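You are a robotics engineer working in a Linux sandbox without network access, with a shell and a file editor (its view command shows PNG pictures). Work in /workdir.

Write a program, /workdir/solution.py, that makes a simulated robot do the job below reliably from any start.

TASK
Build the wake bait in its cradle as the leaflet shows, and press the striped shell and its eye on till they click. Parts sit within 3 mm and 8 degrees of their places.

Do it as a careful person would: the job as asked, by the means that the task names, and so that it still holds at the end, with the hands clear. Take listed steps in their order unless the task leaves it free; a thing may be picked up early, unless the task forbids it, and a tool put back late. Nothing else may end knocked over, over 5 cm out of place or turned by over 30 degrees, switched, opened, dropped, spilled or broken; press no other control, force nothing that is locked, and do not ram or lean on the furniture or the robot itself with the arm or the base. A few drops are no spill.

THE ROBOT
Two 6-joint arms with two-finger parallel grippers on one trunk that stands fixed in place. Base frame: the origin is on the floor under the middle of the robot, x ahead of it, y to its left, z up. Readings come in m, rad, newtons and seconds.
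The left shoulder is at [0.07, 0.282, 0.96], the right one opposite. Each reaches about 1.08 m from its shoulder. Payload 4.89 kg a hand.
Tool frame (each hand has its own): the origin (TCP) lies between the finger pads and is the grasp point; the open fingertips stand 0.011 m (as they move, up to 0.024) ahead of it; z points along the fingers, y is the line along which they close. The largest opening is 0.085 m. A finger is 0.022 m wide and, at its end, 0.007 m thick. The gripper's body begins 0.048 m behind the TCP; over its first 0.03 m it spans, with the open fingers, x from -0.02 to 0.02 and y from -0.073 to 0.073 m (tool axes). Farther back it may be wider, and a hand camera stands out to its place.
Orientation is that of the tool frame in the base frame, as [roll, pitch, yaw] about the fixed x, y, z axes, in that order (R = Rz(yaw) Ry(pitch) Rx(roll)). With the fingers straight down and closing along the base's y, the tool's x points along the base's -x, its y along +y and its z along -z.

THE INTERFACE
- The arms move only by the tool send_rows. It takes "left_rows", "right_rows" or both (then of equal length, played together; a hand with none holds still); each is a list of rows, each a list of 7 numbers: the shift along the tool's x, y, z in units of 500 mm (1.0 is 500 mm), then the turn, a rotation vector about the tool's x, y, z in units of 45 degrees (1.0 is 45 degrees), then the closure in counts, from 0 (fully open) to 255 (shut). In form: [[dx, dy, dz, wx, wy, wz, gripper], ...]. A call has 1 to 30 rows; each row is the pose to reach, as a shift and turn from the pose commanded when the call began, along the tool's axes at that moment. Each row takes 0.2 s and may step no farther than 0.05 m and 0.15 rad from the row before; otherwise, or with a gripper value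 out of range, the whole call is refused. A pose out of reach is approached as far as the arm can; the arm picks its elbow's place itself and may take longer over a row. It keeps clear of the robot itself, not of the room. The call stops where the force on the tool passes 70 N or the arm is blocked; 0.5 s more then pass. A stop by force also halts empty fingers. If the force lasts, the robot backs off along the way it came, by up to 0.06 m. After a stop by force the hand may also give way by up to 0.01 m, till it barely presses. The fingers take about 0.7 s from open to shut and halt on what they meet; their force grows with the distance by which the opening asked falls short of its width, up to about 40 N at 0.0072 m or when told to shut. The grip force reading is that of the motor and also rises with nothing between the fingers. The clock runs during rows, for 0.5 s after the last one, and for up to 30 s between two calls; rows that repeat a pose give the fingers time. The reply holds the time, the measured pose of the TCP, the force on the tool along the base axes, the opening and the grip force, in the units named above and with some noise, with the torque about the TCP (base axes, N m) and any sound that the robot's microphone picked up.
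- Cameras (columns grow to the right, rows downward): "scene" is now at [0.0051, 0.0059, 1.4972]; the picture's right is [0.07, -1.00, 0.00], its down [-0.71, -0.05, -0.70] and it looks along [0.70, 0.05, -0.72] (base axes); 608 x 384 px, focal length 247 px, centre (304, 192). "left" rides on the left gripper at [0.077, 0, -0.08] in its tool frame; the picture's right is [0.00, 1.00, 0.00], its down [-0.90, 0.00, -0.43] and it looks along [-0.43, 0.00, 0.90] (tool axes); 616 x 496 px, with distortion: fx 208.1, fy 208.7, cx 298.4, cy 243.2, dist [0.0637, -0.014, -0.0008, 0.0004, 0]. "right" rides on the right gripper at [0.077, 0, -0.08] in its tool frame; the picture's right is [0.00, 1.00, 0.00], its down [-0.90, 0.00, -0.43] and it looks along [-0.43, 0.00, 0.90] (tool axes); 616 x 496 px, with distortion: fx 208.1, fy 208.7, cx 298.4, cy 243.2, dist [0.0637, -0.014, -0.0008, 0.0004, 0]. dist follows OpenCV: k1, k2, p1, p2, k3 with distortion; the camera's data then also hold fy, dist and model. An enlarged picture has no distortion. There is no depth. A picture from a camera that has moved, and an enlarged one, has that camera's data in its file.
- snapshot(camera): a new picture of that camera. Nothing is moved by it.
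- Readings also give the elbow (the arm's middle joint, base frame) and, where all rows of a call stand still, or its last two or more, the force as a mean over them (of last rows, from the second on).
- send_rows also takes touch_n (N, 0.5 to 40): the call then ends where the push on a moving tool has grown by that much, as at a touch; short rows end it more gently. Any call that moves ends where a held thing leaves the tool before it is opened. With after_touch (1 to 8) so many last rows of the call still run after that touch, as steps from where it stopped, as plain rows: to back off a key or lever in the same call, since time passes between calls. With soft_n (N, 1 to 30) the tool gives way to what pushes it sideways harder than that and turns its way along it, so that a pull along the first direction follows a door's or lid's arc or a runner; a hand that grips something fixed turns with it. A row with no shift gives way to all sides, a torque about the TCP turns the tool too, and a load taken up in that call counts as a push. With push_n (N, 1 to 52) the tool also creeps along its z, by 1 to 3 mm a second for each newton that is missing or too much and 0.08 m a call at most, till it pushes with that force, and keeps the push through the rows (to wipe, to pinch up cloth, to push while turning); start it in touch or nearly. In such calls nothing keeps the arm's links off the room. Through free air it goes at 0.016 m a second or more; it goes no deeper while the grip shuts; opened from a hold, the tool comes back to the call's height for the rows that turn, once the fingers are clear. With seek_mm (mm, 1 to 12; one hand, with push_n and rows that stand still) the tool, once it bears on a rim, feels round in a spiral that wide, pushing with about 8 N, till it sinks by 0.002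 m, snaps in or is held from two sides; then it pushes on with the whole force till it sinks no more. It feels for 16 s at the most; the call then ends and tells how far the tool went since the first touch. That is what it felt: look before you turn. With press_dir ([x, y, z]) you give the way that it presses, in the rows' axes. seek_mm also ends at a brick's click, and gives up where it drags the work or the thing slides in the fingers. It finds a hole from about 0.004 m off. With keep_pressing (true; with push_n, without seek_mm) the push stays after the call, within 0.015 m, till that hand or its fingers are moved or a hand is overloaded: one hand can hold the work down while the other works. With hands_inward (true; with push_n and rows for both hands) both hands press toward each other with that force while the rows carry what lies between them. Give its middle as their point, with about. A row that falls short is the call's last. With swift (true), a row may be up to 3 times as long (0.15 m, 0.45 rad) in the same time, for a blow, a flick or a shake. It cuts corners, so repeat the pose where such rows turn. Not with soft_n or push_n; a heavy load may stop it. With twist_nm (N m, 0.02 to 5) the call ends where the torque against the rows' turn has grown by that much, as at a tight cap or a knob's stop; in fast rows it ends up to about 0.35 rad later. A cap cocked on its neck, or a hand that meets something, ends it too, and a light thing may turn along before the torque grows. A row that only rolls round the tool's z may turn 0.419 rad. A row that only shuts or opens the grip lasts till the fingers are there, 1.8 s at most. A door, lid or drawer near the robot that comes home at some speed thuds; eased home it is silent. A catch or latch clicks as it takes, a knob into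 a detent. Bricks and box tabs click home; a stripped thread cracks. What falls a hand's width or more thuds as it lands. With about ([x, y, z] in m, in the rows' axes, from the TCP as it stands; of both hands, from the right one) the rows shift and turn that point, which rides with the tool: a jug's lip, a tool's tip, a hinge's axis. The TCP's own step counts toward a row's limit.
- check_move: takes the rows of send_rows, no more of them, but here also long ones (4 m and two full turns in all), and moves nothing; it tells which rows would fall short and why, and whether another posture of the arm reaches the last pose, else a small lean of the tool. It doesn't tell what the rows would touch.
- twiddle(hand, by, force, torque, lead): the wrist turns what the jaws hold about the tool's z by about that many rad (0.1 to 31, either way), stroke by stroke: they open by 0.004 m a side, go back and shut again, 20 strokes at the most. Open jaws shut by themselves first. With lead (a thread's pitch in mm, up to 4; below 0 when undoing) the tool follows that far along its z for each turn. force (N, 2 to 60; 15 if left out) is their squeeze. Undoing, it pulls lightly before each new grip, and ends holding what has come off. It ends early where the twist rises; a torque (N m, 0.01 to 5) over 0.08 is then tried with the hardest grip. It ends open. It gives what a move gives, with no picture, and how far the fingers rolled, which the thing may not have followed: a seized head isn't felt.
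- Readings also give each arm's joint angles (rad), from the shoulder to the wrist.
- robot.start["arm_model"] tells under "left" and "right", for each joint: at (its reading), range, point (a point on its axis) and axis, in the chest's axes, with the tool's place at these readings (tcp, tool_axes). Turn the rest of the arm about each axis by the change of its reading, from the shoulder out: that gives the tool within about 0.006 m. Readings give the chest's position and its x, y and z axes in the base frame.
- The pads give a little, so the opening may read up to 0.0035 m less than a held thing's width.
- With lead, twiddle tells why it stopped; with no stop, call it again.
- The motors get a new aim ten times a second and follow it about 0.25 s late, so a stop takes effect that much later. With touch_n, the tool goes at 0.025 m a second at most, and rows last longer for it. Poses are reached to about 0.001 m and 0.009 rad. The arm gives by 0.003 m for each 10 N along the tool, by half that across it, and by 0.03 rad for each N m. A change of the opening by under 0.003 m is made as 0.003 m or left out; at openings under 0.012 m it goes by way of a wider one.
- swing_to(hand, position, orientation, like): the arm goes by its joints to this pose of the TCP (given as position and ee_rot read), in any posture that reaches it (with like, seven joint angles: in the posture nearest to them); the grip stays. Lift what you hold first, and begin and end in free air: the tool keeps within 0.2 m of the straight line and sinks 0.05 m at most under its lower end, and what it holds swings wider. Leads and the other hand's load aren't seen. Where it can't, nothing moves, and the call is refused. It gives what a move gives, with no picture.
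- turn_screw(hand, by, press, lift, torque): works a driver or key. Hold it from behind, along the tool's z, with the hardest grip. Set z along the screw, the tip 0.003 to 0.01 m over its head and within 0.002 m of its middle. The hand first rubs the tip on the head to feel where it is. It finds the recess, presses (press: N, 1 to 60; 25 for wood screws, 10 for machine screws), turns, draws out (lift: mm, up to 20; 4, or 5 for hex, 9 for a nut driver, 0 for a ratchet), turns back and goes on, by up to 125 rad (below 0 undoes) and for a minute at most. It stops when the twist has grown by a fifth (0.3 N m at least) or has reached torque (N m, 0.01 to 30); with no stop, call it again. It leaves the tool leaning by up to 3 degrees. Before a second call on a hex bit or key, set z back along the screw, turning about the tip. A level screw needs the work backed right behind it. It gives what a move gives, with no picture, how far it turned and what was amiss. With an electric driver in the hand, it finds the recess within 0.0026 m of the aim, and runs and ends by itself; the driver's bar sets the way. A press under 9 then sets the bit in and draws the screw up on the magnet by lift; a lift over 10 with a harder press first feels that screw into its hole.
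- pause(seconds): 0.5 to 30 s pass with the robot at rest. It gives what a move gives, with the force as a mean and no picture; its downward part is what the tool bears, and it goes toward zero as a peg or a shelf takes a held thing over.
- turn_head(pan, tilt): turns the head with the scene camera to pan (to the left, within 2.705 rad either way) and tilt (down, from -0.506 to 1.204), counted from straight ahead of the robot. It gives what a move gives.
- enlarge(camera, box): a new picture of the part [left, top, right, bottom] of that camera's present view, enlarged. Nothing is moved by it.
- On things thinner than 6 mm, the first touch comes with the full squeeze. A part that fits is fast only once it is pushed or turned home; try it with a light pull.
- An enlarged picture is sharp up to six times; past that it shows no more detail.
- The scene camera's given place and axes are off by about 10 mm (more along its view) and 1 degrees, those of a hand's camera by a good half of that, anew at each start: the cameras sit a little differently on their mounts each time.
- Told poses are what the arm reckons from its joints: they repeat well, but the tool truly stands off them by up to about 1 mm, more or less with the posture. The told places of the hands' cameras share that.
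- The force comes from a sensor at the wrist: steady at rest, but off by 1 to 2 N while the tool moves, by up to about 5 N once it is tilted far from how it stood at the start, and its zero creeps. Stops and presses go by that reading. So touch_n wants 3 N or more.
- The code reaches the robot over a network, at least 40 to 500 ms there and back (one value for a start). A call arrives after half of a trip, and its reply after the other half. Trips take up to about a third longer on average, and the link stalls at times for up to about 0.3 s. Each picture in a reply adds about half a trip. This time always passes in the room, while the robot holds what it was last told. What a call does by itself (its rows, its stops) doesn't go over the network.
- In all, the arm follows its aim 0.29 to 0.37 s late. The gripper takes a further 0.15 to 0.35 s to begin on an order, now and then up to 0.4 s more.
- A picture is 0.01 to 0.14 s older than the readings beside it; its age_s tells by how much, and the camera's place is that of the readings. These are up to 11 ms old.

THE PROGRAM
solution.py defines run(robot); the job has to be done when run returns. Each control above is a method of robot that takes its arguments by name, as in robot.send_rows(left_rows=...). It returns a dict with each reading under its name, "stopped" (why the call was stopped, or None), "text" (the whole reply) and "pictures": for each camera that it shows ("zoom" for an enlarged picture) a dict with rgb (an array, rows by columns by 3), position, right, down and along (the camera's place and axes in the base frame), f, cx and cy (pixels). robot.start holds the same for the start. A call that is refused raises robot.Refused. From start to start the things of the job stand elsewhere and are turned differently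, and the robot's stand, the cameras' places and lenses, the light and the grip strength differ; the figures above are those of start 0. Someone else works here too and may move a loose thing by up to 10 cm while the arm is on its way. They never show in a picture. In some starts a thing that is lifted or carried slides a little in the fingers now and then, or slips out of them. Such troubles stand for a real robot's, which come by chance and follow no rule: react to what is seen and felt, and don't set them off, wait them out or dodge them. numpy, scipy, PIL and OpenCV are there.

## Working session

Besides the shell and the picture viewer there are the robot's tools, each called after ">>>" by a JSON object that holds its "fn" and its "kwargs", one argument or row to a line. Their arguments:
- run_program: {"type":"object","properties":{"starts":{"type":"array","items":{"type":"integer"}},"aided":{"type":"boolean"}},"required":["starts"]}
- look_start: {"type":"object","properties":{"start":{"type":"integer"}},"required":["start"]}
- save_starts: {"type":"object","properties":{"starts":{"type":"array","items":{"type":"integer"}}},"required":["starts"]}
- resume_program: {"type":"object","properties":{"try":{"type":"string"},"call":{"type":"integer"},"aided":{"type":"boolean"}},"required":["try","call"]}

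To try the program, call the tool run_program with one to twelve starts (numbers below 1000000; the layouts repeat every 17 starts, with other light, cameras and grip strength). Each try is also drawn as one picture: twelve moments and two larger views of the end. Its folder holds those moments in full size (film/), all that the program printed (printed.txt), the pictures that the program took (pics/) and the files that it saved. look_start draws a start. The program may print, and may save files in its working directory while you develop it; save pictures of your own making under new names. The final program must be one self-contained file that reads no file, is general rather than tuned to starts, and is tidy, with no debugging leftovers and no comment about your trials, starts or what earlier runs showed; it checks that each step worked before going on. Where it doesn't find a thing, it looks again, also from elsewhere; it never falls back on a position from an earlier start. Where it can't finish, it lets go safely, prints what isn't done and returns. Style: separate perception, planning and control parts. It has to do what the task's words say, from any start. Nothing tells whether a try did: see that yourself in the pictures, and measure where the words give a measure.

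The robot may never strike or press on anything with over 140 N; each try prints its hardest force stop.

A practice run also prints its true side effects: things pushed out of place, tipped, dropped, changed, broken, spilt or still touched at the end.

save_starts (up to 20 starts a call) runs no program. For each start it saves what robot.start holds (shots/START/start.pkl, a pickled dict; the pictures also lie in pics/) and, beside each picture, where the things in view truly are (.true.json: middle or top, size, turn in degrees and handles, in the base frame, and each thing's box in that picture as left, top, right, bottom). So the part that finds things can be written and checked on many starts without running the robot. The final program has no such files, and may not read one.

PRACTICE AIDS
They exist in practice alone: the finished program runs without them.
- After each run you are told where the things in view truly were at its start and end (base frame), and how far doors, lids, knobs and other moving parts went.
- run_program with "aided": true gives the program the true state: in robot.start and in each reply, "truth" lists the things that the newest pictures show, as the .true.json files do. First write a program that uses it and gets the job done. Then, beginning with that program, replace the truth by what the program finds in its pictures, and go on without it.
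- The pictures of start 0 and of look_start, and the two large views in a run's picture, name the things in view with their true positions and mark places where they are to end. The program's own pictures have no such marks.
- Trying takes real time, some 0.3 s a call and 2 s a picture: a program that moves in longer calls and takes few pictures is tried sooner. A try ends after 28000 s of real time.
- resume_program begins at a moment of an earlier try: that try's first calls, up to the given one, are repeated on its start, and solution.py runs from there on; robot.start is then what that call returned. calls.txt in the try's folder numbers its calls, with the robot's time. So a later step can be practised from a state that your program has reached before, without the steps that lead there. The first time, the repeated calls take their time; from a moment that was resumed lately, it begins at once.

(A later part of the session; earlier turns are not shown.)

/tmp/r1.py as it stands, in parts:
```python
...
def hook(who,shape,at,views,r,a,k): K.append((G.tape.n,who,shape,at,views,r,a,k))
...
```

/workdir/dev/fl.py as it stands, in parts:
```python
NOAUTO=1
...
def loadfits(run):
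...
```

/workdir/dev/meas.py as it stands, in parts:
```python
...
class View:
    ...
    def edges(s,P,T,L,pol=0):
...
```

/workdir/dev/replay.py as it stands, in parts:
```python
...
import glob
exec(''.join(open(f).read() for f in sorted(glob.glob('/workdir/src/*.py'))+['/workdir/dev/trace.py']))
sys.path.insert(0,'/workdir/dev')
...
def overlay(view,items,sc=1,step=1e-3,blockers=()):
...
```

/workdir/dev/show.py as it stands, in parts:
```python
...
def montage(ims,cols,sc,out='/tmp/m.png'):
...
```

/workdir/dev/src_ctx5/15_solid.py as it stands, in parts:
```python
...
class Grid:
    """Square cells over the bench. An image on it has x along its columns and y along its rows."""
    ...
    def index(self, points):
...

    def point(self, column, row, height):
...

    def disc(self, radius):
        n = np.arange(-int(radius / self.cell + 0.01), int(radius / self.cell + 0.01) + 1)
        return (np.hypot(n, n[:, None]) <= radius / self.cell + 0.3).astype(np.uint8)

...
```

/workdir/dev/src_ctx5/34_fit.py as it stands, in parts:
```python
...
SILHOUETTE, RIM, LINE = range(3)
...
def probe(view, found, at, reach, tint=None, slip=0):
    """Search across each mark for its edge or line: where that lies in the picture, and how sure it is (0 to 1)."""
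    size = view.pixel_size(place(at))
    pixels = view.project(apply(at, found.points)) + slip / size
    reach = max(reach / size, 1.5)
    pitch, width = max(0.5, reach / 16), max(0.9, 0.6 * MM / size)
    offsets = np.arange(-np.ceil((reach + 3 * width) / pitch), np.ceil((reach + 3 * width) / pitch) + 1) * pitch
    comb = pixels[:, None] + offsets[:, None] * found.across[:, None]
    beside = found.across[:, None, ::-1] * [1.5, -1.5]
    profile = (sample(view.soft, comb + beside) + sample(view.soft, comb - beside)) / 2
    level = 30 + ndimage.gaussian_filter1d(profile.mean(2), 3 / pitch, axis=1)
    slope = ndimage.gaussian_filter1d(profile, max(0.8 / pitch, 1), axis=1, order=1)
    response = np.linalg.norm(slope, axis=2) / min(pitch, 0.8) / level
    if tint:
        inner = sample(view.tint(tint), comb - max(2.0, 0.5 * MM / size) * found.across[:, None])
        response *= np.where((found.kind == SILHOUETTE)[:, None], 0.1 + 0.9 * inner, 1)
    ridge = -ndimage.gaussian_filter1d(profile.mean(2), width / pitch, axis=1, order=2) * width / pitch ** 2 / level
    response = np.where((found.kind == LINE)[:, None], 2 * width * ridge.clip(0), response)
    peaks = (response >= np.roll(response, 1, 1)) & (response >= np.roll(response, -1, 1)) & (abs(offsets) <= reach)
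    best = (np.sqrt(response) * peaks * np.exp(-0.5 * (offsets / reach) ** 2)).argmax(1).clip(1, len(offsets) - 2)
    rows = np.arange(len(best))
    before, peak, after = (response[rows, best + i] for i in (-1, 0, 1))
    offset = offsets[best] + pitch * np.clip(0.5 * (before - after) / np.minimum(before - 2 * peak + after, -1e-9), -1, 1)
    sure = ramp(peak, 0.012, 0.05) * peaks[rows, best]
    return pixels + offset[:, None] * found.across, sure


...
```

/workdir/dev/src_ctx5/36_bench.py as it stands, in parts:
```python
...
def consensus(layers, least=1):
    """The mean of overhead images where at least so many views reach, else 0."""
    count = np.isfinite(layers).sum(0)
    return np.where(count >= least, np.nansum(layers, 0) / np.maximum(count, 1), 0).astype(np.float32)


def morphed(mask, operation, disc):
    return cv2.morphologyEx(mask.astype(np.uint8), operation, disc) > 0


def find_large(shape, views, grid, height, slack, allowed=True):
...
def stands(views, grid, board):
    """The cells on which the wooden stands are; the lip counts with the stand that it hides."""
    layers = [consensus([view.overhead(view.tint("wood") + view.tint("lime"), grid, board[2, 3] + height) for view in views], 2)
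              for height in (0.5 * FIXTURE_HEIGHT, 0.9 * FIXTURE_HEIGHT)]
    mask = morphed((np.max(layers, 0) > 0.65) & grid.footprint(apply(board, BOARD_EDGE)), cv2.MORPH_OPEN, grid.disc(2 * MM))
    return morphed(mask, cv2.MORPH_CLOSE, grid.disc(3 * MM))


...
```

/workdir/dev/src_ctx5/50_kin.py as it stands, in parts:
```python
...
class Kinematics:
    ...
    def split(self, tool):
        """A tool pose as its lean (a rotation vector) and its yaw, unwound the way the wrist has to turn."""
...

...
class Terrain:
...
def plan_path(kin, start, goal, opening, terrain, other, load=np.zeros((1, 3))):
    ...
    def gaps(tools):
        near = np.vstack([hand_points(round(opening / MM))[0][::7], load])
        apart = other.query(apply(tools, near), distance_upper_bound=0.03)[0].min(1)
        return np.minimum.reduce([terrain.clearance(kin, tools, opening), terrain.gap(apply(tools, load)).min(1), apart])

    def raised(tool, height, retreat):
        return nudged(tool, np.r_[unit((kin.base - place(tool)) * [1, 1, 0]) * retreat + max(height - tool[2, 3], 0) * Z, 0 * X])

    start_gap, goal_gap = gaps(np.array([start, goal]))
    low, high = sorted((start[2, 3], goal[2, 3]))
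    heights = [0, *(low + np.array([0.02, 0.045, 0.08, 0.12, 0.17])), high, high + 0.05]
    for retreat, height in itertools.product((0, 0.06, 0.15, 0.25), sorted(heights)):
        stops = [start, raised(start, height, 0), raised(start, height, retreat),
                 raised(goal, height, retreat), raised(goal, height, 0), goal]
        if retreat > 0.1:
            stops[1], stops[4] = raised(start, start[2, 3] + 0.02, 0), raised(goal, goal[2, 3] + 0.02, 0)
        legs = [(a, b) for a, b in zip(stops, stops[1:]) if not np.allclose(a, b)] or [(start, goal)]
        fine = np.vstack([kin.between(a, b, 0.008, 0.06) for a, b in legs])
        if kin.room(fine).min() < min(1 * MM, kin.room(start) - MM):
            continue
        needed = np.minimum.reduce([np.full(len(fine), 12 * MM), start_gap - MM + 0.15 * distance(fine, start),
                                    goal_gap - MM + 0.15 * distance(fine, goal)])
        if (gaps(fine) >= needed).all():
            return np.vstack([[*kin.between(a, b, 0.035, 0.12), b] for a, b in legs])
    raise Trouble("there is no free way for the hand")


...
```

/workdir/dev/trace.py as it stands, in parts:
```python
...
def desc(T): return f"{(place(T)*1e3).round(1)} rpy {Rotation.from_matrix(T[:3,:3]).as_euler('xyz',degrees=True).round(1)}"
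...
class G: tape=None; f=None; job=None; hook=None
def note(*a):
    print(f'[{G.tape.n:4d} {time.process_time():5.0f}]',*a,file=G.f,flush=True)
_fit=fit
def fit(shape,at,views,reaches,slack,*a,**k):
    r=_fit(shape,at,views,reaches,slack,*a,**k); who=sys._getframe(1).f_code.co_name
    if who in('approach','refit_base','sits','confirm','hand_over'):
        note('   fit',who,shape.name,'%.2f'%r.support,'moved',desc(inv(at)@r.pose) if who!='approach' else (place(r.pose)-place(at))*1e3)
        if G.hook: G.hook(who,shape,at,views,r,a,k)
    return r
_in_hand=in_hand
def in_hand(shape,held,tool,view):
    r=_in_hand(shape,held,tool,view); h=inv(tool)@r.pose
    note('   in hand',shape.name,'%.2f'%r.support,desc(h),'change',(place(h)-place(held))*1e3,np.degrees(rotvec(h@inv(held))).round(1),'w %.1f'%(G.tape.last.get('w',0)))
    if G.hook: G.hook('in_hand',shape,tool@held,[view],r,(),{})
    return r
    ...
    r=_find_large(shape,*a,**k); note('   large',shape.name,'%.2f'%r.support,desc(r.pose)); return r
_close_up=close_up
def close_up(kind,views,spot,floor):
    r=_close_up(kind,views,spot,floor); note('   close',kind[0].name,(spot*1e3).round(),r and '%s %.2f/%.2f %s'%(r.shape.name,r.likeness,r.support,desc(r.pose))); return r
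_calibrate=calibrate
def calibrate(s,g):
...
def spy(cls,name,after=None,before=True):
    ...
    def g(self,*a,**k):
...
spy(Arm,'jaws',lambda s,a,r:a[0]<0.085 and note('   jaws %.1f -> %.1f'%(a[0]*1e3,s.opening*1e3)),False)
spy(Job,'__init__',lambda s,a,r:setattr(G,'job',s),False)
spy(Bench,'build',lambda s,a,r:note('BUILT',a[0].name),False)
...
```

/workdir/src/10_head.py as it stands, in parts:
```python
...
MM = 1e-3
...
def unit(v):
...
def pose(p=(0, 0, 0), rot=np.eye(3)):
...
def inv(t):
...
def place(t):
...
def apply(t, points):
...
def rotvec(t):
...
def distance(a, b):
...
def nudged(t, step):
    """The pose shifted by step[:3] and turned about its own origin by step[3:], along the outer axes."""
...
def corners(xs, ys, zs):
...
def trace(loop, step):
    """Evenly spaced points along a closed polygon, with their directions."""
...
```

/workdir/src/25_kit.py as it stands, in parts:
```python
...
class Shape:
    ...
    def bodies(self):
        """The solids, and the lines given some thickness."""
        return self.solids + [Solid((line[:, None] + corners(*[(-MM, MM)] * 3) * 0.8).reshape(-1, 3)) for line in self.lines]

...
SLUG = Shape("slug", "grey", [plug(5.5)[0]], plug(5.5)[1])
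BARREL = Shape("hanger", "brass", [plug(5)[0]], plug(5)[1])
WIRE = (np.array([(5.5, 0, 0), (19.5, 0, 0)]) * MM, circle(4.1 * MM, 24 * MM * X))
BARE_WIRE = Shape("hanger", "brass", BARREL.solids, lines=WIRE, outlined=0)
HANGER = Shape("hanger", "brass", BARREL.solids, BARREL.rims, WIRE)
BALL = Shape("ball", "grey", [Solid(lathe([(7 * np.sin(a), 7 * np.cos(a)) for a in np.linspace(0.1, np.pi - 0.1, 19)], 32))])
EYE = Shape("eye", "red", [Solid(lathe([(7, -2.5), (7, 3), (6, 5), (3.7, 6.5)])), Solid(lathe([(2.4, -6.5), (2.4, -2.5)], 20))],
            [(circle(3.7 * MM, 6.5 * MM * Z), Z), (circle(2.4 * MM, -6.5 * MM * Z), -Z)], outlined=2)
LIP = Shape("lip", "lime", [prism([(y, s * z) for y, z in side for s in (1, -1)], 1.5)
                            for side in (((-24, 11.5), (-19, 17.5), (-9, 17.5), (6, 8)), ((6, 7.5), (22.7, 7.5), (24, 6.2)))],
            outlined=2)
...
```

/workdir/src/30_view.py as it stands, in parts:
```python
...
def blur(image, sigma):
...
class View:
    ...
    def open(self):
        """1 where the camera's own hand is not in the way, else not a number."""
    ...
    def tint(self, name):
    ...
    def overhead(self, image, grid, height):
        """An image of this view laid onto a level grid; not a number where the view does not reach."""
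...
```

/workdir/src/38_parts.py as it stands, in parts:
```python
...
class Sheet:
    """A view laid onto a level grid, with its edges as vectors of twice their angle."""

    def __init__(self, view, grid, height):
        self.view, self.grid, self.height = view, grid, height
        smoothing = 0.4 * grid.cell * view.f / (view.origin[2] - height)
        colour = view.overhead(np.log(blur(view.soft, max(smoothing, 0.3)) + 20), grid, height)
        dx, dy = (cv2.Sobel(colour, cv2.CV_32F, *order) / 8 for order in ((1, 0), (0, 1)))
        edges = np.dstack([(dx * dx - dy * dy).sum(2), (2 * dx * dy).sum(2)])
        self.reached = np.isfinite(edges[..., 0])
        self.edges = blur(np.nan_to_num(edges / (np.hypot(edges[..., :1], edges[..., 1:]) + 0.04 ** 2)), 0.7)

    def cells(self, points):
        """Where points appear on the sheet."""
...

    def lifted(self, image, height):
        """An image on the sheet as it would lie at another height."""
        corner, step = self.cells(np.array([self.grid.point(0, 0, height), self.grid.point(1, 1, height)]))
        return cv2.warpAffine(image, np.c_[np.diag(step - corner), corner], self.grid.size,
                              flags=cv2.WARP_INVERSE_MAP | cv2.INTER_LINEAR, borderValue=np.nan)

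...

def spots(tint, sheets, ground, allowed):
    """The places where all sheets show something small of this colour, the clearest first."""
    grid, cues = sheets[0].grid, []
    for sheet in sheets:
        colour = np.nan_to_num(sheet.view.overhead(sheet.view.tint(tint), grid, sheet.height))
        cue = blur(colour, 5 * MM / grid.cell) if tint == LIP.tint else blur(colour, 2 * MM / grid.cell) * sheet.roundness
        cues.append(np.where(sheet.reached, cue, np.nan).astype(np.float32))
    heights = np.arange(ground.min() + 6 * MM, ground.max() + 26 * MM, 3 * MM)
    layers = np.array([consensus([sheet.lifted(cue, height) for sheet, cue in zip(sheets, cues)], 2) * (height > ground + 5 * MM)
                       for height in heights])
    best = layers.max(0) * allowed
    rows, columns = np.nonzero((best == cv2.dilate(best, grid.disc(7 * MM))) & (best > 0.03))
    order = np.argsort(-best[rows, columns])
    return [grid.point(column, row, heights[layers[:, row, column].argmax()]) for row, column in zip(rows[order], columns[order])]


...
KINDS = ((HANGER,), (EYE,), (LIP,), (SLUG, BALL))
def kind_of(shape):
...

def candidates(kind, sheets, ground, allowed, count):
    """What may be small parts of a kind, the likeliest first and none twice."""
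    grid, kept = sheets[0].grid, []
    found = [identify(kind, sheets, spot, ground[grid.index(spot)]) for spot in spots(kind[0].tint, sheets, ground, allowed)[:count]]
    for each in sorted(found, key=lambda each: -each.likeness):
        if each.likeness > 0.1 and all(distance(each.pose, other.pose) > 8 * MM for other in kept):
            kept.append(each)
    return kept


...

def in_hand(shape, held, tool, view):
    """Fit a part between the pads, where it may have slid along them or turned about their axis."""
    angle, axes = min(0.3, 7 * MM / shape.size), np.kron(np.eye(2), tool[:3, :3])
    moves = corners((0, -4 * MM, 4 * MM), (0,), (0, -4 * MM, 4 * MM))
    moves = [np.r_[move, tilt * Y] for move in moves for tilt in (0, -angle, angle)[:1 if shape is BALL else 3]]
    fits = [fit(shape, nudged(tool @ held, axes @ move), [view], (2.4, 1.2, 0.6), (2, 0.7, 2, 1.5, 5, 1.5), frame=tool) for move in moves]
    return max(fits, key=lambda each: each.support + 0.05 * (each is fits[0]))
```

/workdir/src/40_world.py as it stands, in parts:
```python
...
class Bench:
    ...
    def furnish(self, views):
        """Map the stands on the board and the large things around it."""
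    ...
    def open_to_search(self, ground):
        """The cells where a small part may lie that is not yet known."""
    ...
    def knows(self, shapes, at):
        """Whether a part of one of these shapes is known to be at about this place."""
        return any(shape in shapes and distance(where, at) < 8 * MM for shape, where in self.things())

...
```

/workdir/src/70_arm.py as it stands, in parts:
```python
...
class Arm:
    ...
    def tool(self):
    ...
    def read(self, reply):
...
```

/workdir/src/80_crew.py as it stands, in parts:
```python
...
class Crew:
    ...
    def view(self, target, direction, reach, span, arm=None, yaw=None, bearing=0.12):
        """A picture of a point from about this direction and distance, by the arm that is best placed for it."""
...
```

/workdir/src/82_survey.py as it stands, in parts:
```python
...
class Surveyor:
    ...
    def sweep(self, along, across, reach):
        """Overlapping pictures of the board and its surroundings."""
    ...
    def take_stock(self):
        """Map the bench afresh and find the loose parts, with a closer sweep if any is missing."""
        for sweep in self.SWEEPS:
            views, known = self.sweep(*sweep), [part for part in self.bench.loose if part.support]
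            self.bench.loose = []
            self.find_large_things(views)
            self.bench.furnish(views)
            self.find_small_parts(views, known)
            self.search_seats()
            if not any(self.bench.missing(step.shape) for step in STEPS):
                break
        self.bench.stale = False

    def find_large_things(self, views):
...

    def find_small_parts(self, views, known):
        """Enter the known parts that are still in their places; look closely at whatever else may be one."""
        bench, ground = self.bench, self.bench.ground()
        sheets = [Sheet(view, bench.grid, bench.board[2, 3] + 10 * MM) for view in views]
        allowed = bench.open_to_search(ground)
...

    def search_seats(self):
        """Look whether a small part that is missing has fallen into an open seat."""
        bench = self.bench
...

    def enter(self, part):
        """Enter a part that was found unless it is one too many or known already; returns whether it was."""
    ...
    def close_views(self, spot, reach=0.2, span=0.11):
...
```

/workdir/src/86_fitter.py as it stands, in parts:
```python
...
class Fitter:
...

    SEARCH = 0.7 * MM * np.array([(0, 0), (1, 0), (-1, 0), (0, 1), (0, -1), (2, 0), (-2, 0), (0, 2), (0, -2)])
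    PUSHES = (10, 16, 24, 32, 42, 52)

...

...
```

View /tmp/m.png

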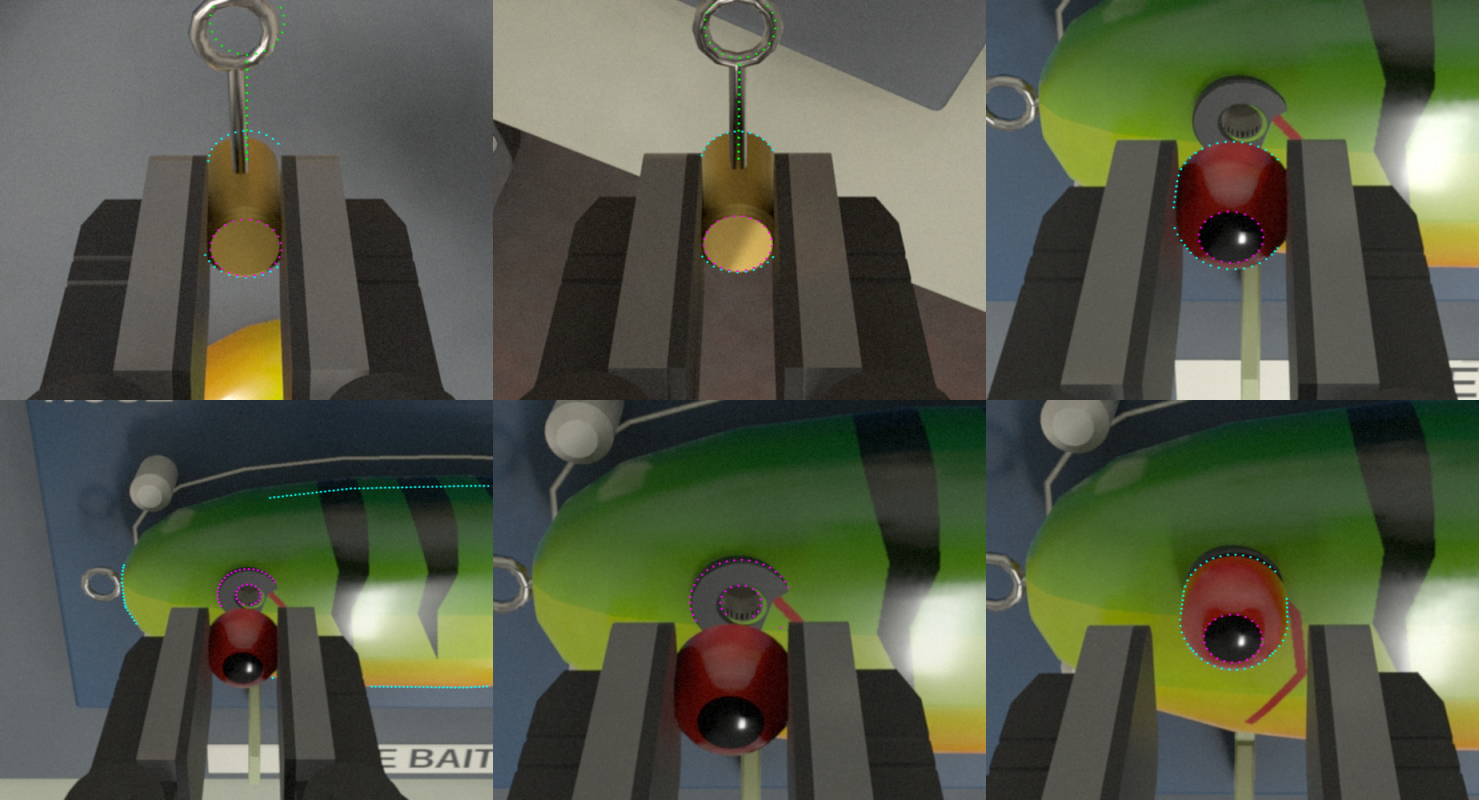

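```bash
cd /workdir; cat > dev/ed.py <<'EOF'
def sub(path, old, new, count=1):
    path='/workdir/'+path if not path.startswith('/') else path
    s=open(path).read(); assert old in s, (path, old); open(path,'w').write(s.replace(old,new,count))
def between(path, start, end, new):
    path='/workdir/'+path
    s=open(path).read(); i=s.index(start); j=s.index(end,i+len(start)) if end else len(s); open(path,'w').write(s[:i]+new+s[j:])
EOF
python3 - <<'EOF'
exec(open('/workdir/dev/ed.py').read())
# bar detector
sub('src/34_fit.py','''    ridge = -ndimage.gaussian_filter1d(profile.mean(2), width / pitch, axis=1, order=2) * width / pitch ** 2 / level
    response = np.where((found.kind == LINE)[:, None], 2 * width * ridge.clip(0), response)
''','''    if size < WIRE_RADIUS / 3.2:
        half = round(WIRE_RADIUS / size / pitch)
        line = np.sqrt(np.roll(response, half, 1) * np.roll(response, -half, 1))
    else:
        line = -2 * ndimage.gaussian_filter1d(profile.mean(2), width / pitch, axis=1, order=2) * (width / pitch) ** 2 / level
    response = np.where((found.kind == LINE)[:, None], line.clip(0), response)
''')
sub('src/34_fit.py','''    """Search across each mark for its edge or line: where that lies in the picture, and how sure it is (0 to 1)."""''','''    """Search across each mark for its edge or line: where that lies in the picture, and how sure it is (0 to 1).

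    From afar a line is a bright ridge; from close by it is a pair of edges.
    """''')
sub('src/25_kit.py','WIRE = (np.array','WIRE_RADIUS = 0.8 * MM\nWIRE = (np.array')
sub('src/25_kit.py','corners(*[(-MM, MM)] * 3) * 0.8)','corners(*[(-1, 1)] * 3) * WIRE_RADIUS)')
between('src/38_parts.py','def in_hand(',None,'''def in_hand(shape, held, tool, view):
    """Fit a part between the pads. One view tells little of its distance, so that is kept unless it is seen to have slid."""
    at, pad_axis = tool @ held, tool[:3, 1]
    across = unit(np.cross(pad_axis, place(at) - view.origin))
    frame, roll = pose(rot=np.c_[across, pad_axis, np.cross(across, pad_axis)]), 5 if shape is HANGER else 1.5

    def fitted(slide, tilt, depth_slack):
        guess = nudged(at, np.r_[slide * MM * across, tilt * min(0.3, 7 * MM / shape.size) * pad_axis])
        return fit(shape, guess, [view], (2.4, 1.2, 0.6), (2, 0.7, depth_slack, roll, 5, roll), frame=frame)

    kept = fitted(0, 0, 0.3)
    slid = max((fitted(slide, tilt, 2) for slide in (0, -3.5, 3.5, -7, 7) for tilt in (0, -1, 1)), key=lambda each: each.support)
    return kept if abs((place(kept.pose) - place(at)) @ across) < MM and kept.support > slid.support - 0.15 else slid


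''')
# sheets on their own part of the grid
sub('src/38_parts.py','''    """A view laid onto a level grid, with its edges as vectors of twice their angle."""

    def __init__(self, view, grid, height):
        self.view, self.grid, self.height = view, grid, height
''','''    """A view laid onto the part of a level grid that it covers, with its edges as vectors of twice their angle."""

    def __init__(self, view, grid, height):
        grid = grid.around(np.isfinite(view.overhead(view.open, grid, height)))
        self.view, self.grid, self.height = view, grid, height
''')
sub('src/38_parts.py','''    def lifted(self, image, height):
        """An image on the sheet as it would lie at another height."""
        corner, step = self.cells(np.array([self.grid.point(0, 0, height), self.grid.point(1, 1, height)]))
        return cv2.warpAffine(image, np.c_[np.diag(step - corner), corner], self.grid.size,''','''    def lifted(self, image, grid, height):
        """An image on the sheet as it would lie on another grid, at another height."""
        corner, step = self.cells(np.array([grid.point(0, 0, height), grid.point(1, 1, height)]))
        return cv2.warpAffine(image, np.c_[np.diag(step - corner), corner], grid.size,''')
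between('src/38_parts.py','def spots(','    best = layers','''def spots(tint, sheets, grid, ground, allowed):
    """The places where all sheets show something small of this colour, the clearest first."""
    cues = []
    for sheet in sheets:
        colour = np.nan_to_num(sheet.view.overhead(sheet.view.tint(tint), sheet.grid, sheet.height))
        cue = blur(colour, 5 * MM / grid.cell) if tint == LIP.tint else blur(colour, 2 * MM / grid.cell) * sheet.roundness
        cues.append(np.where(sheet.reached, cue, np.nan).astype(np.float32))
    heights = np.arange(ground.min() + 6 * MM, ground.max() + 26 * MM, 3 * MM)
    layers = np.array([consensus((sheet.lifted(cue, grid, height) for sheet, cue in zip(sheets, cues)), 2) * (height > ground + 5 * MM)
                       for height in heights])
''')
between('src/38_parts.py','def candidates(','    for each in sorted','''def candidates(kind, sheets, grid, ground, allowed, count):
    """What may be small parts of a kind, the likeliest first and none twice."""
    found = [identify(kind, sheets, spot, ground[grid.index(spot)]) for spot in spots(kind[0].tint, sheets, grid, ground, allowed)[:count]]
    kept = []
''')
sub('src/82_survey.py','candidates(kind, sheets, ground,','candidates(kind, sheets, bench.grid, ground,')
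between('src/36_bench.py','    count = np.isfinite(layers)','\n\n\ndef morphed','''    count = total = 0
    for layer in layers:
        reached = np.isfinite(layer)
        count, total = count + reached.astype(np.uint8), total + np.where(reached, layer, 0)
    return np.where(count >= least, total / np.maximum(count, 1), 0).astype(np.float32)''')
sub('src/36_bench.py','consensus([view.overhead(view.tint("wood") + view.tint("lime"), grid, board[2, 3] + height) for view in views], 2)','consensus((view.overhead(view.tint("wood") + view.tint("lime"), grid, board[2, 3] + height) for view in views), 2)')
sub('src/15_solid.py','''    def disc(self, radius):''','''    def around(self, mask):
        """The part of the grid that holds some cells; the whole grid if there are none."""
        column, row, *size = cv2.boundingRect(mask.astype(np.uint8))
        half = (np.array(size) - 1) * self.cell / 2
        return Grid(self.point(column, row, 0)[:2] + half, half, self.cell) if min(size) > 1 else self

    def disc(self, radius):''')
# path ramp
sub('src/50_kin.py','''        needed = np.minimum.reduce([np.full(len(fine), 12 * MM), start_gap - MM + 0.15 * distance(fine, start),
                                    goal_gap - MM + 0.15 * distance(fine, goal)])
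        if (gaps(fine) >= needed).all():''','''        needed = np.minimum(start_gap + 0.2 * sideways(fine, start), goal_gap + 0.2 * sideways(fine, goal)) - MM
        if (gaps(fine) >= np.minimum(needed, 12 * MM)).all():''')
sub('src/50_kin.py','''    start_gap, goal_gap = gaps(''','''    def sideways(tools, tool):
        return np.linalg.norm((place(tools) - place(tool))[:, :2], axis=1) + 0.1 * np.linalg.norm(rotvec(tools @ inv(tool)), axis=1)

    start_gap, goal_gap = gaps(''')
sub('src/86_fitter.py','''    SEARCH = 0.7 * MM * np.array([(0, 0), (1, 0), (-1, 0), (0, 1), (0, -1), (2, 0), (-2, 0), (0, 2), (0, -2)])''','''    # Offsets at which a part is tried, the first measure toward the camera, whose sight is least sure that way.
    SEARCH = 0.7 * MM * np.array([(0, 0), (1, 0), (-1, 0), (2, 0), (-2, 0), (0.5, 1), (-0.5, -1), (-0.5, 1), (0.5, -1),
                                  (3, 0), (-3, 0), (0, 2), (0, -2)])''')
sub('src/82_survey.py','''            views, known = self.sweep(*sweep), [part for part in self.bench.loose if part.support]
            self.bench.loose = []
            self.find_large_things(views)
            self.bench.furnish(views)
            self.find_small_parts(views, known)
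            self.search_seats()
''','''            known = [part for part in self.bench.loose if part.support]
            self.find_small_parts(self.map_bench(self.sweep(*sweep)), known)
            self.search_seats()
''')
between('src/82_survey.py','    def find_small_parts','    def search_seats','''    def map_bench(self, views):
        """Enter the large things; returns what may be small parts, the likeliest first."""
        bench = self.bench
        bench.loose = []
        self.find_large_things(views)
        bench.furnish(views)
        sheets, ground = [Sheet(view, bench.grid, bench.board[2, 3] + 10 * MM) for view in views], bench.ground()
        hints = [hint for kind in KINDS if any(map(bench.missing, kind)) for hint in
                 candidates(kind, sheets, bench.grid, ground, bench.open_to_search(ground), 4 + 4 * sum(map(bench.missing, kind)))]
        return sorted(hints, key=lambda hint: -hint.likeness)

    def find_small_parts(self, hints, known):
        """Enter the known parts that are still in their places; look closely at whatever else may be one."""
        for hint in hints:
            kind, spot = kind_of(hint.shape), place(hint.pose)
            if any(map(self.bench.missing, kind)) and not self.bench.knows(kind, hint.pose):
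                same = [part for part in known if part.shape is hint.shape and distance(part.pose, hint.pose) < 3 * MM]
                self.enter(same[0] if same else self.identify(kind, self.close_views(spot), spot))

''')
sub('src/40_world.py','''distance(where, at) < 8 * MM''','''distance(where, at) < 9.5 * MM''')
between('dev/trace.py','_close_up=close_up','_calibrate=','''_identify=identify
def identify(kind,sheets,spot,floor,close=False):
    r=_identify(kind,sheets,spot,floor,close)
    if close:
        note('   close',(spot*1e3).round(),'%s %.2f/%.2f=%.3f %s'%(r.shape.name,r.likeness,r.support,r.likeness*r.support,desc(r.pose)),tnear(r))
        if G.hook: G.hook('close',r.shape,pose(spot),[s.view for s in sheets],r,(),{})
    return r
def tnear(r):
    c=apply(r.pose,[0.012,0,0]) if r.shape is HANGER else place(r.pose)
    T=[(np.linalg.norm(c-t['centre']),t) for t in G.tape.truth if r.shape.name.split()[0] in t['name']]
    if not T: return ''
    e,t=min(T,key=lambda x:x[0]); return 'TRUE e%.1f t%s'%(e*1e3,t.get('tilt')) if e<0.015 else 'false'
''')
sub('dev/trace.py',""",'w %.1f'%(G.tape.last.get('w',0)))""",""",tnear(r))""")
sub('dev/trace.py',"""else (place(r.pose)-place(at))*1e3)""","""else (place(r.pose)-place(at))*1e3,tnear(r) if shape in KEYS else '')""")
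sub('dev/trace.py','_fit=fit\n','_fit=fit; KEYS=(SLUG,BALL,HANGER,EYE,LIP)\n')
sub('dev/trace.py',"spy(Job,'__init__'","spy(Surveyor,'map_bench',lambda s,a,r:note('   hints',' '.join('%s%.2f'%(h.shape.name[0],h.likeness) for h in r)),False)\nspy(Job,'__init__'")
EOF
cat > /tmp/s2.py <<'EOF'
exec(open('/workdir/dev/fl.py').read())
F=loadfits('026_start1'); ims=[]
for f in F:
    v=f['views'][0]
    if f['who']=='in_hand':
        h=inv(v.tool)@f['at']; r=in_hand(f['shape'],h,v.tool,v); g=inv(v.tool)@r.pose
        print(f['n'],f['shape'].name,'%.2f -> %.2f'%(f['support'],r.support),(place(g)-place(h))*1e3,np.degrees(rotvec(g@inv(h))))
        if f['shape'] is HANGER: ims.append(overlay(v,[(HANGER,r.pose)]))
    elif f['shape'] is HANGER:
        r=fit(HANGER,f['at'],f['views'],(3,1.5,.8,.5),(2.5,2.5,1,2,2,4),f['blockers']); print(f['n'],f['who'],'%.2f -> %.2f'%(f['support'],r.support),desc(inv(f['pose'])@r.pose))
montage(ims,5,0.5)
EOF
python3 /tmp/s2.py
```

```text
309 pocketed shell 0.92 -> 0.92 [0.13 0.31 0.18] [-0.04  0.08 -0.39]
311 pocketed shell 0.96 -> 0.91 [-0.02 -0.06  0.  ] [-0.03  0.    0.01]
322 approach 0.76 -> 0.87 [-0.1  0.  -0.2] rpy [ 0.  -0.4  1.9]
327 hanger 0.65 -> 0.88 [-0.33 -0.11 -0.19] [ 1.65 -0.55 -2.39]
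338 confirm 0.29 -> 0.50 [-0.1  0.1  1.7] rpy [1.5 1.3 3.3]
342 approach 0.95 -> 0.94 [0.  0.2 0.4] rpy [-0.2 -0.1 -0.5]
347 hanger 0.82 -> 0.92 [-0.27  0.14 -0.31] [-0.56 -0.66 -0.63]
349 hanger 0.90 -> 0.96 [ 0.03  0.05 -0.04] [-0.28 -0.17 -0.61]
357 sits 0.79 -> 0.85 [0.  0.2 0.3] rpy [-0.1 -0.3  0.4]
361 approach 0.85 -> 0.97 [-0.1 -0.  -0.2] rpy [-0.1 -0.3 -1.8]
366 hanger 0.60 -> 0.81 [-0.24  0.38 -0.11] [ 1.21 -0.39  1.67]
368 hanger 0.62 -> 0.86 [ 0.    0.03 -0.03] [-0.07 -0.01  1.28]
377 sits 0.70 -> 0.80 [ 0.3 -0.   0.8] rpy [-0.1 -0.7 -1.4]
382 approach 0.90 -> 0.95 [ 0.  -0.   0.1] rpy [ 0.   0.2 -0.4]
387 hanger 0.50 -> 0.92 [0.17 0.09 0.13] [ 0.13  0.25 -1.04]
390 hanger 0.51 -> 0.93 [-0.02 -0.06 -0.01] [ 0.02  0.34 -0.68]
400 sits 0.68 -> 0.86 [-0.2 -0.   0. ] rpy [-0.1  0.2 -1.6]
403 approach 0.84 -> 0.95 [-0.3 -0.  -0.4] rpy [-0.2 -0.3 -1.5]
408 hanger 0.58 -> 0.86 [-0.3   0.07 -0.17] [ 0.03 -0.28  0.64]
411 hanger 0.57 -> 0.93 [-0.    0.11  0.  ] [-0.17  0.05  2.19]
419 sits 0.78 -> 0.89 [-0.2 -0.  -0.2] rpy [-0.3  0.2 -1.2]
427 slug 0.95 -> 0.95 [0.1  0.14 0.06] [ 0.28  0.21 -0.  ]
429 slug 0.91 -> 0.90 [-0.01  0.03 -0.03] [ 0.08 -0.04  0.02]
447 slug 0.93 -> 0.93 [0.03 0.14 0.01] [ 0.29 -0.48  0.  ]
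449 slug 0.93 -> 0.93 [ 0.01 -0.02  0.01] [ 0.05  0.06 -0.01]
465 slug 0.96 -> 0.96 [0.15 0.14 0.06] [-0.41 -0.12 -0.  ]
467 slug 0.89 -> 0.89 [-0.02 -0.04  0.01] [-0.06 -0.35  0.  ]
483 ball 0.97 -> 0.98 [-0.16  0.17 -0.16] [ 0.02  0.11 -0.03]
486 ball 1.00 -> 1.00 [-0.    0.03  0.06] [ 0.02 -0.31  0.01]
502 ball 0.96 -> 0.89 [-0.24  0.11 -0.2 ] [0.   0.17 0.02]
504 ball 0.97 -> 0.97 [-0.03  0.06 -0.07] [ 0.04  0.04 -0.02]
522 ball 0.90 -> 0.91 [-0.51  0.06 -0.37] [-0.01  0.19  0.01]
524 ball 0.94 -> 0.89 [-0.04  0.03 -0.01] [-0.01  0.27  0.01]
541 lip 1.00 -> 1.00 [0.67 0.05 0.42] [ 0.4  -1.73 -0.2 ]
543 lip 0.96 -> 0.96 [ 0.18 -0.02  0.09] [-0.02  0.64  0.09]
561 sits 0.80 -> 0.81 [-0.1  0.   0.4] rpy [-0.4  0.1  0.1]
561 sits 0.82 -> 0.81 [-0.   0.   0.4] rpy [-0.3  0.2  0. ]
561 sits 0.86 -> 0.86 [-0.  -0.1  0.7] rpy [-0.   0.3  0.1]
561 sits 0.80 -> 0.80 [-0.2 -0.   0.5] rpy [ 0.5  0.1 -0.1]
571 striped shell 0.96 -> 0.95 [0.33 0.55 0.4 ] [ 0.05 -0.59 -0.13]
573 striped shell 0.76 -> 0.79 [-0.42  0.04 -0.39] [0.01 0.37 0.06]
600 eye 0.91 -> 0.87 [-0.13  0.56 -0.05] [-0.15  0.37  0.01]
602 eye 0.99 -> 0.98 [-0.    0.05  0.05] [-0.24  0.28  0.03]
```

View /tmp/m.png

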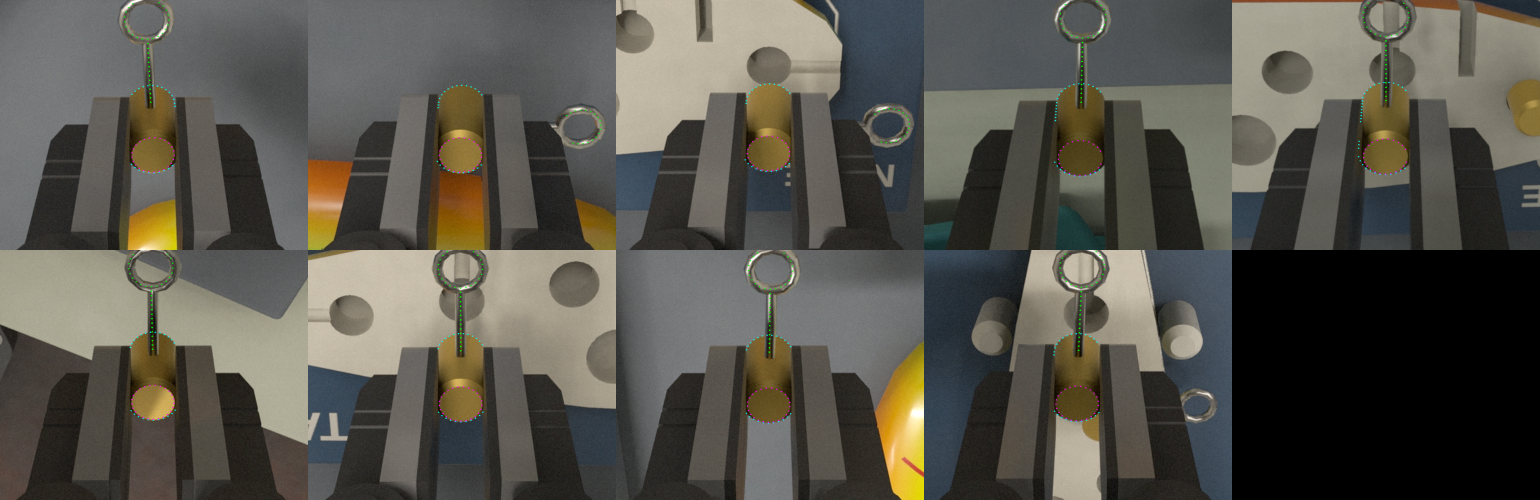

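```bash
cd /workdir; ls; ls src dev; wc -l src/*.py; free -m; ls dev/resume.txt 2>/dev/null
```

```text
dev
pics
runs
shots
solution.py
src
start0
dev:
base0.py
base1.py
bench0.pkl
bench10.pkl
bench11.pkl
bench13.pkl
bench16.pkl
bench2.pkl
bench3.pkl
bench5.pkl
bench6.pkl
bench7.pkl
bench8.pkl
benches.py
boards.pkl
build.py
c1.py
caldata.pkl
close0.pkl
close10.pkl
close11.pkl
close13.pkl
close16.pkl
close2.pkl
close3.pkl
close5.pkl
close6.pkl
close7.pkl
close8.pkl
data.py
e1.py
e2.py
e3.py
ed.py
fits.py
fl.py
meas.py
mkbench.py
mont.py
off.py
old_src
recal.pkl
recal.py
replay.py
show.py
src_ctx4
src_ctx5
state1.pkl
trace.py
truths.py
wrap.py
x0.py
x1.py
x10.py
x11.py
x12.py
x2.py
x3.py
x4.py
x5.py
x6.py
x7.py
x8.py
x9.py
y1.py

src:
10_head.py
15_solid.py
20_hand.py
25_kit.py
30_view.py
34_fit.py
36_bench.py
38_parts.py
40_world.py
50_kin.py
55_grips.py
58_routes.py
70_arm.py
80_crew.py
82_survey.py
86_fitter.py
90_job.py
   146 src/10_head.py
    76 src/15_solid.py
    66 src/20_hand.py
   129 src/25_kit.py
   126 src/30_view.py
   145 src/34_fit.py
    68 src/36_bench.py
   166 src/38_parts.py
   144 src/40_world.py
   159 src/50_kin.py
   150 src/55_grips.py
   247 src/58_routes.py
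   124 src/70_arm.py
    51 src/80_crew.py
   200 src/82_survey.py
   181 src/86_fitter.py
   112 src/90_job.py
  2290 total
               total        used        free      shared  buff/cache   available
Mem:            3984         332        3462          13         414        3651
Swap:              0           0           0
```

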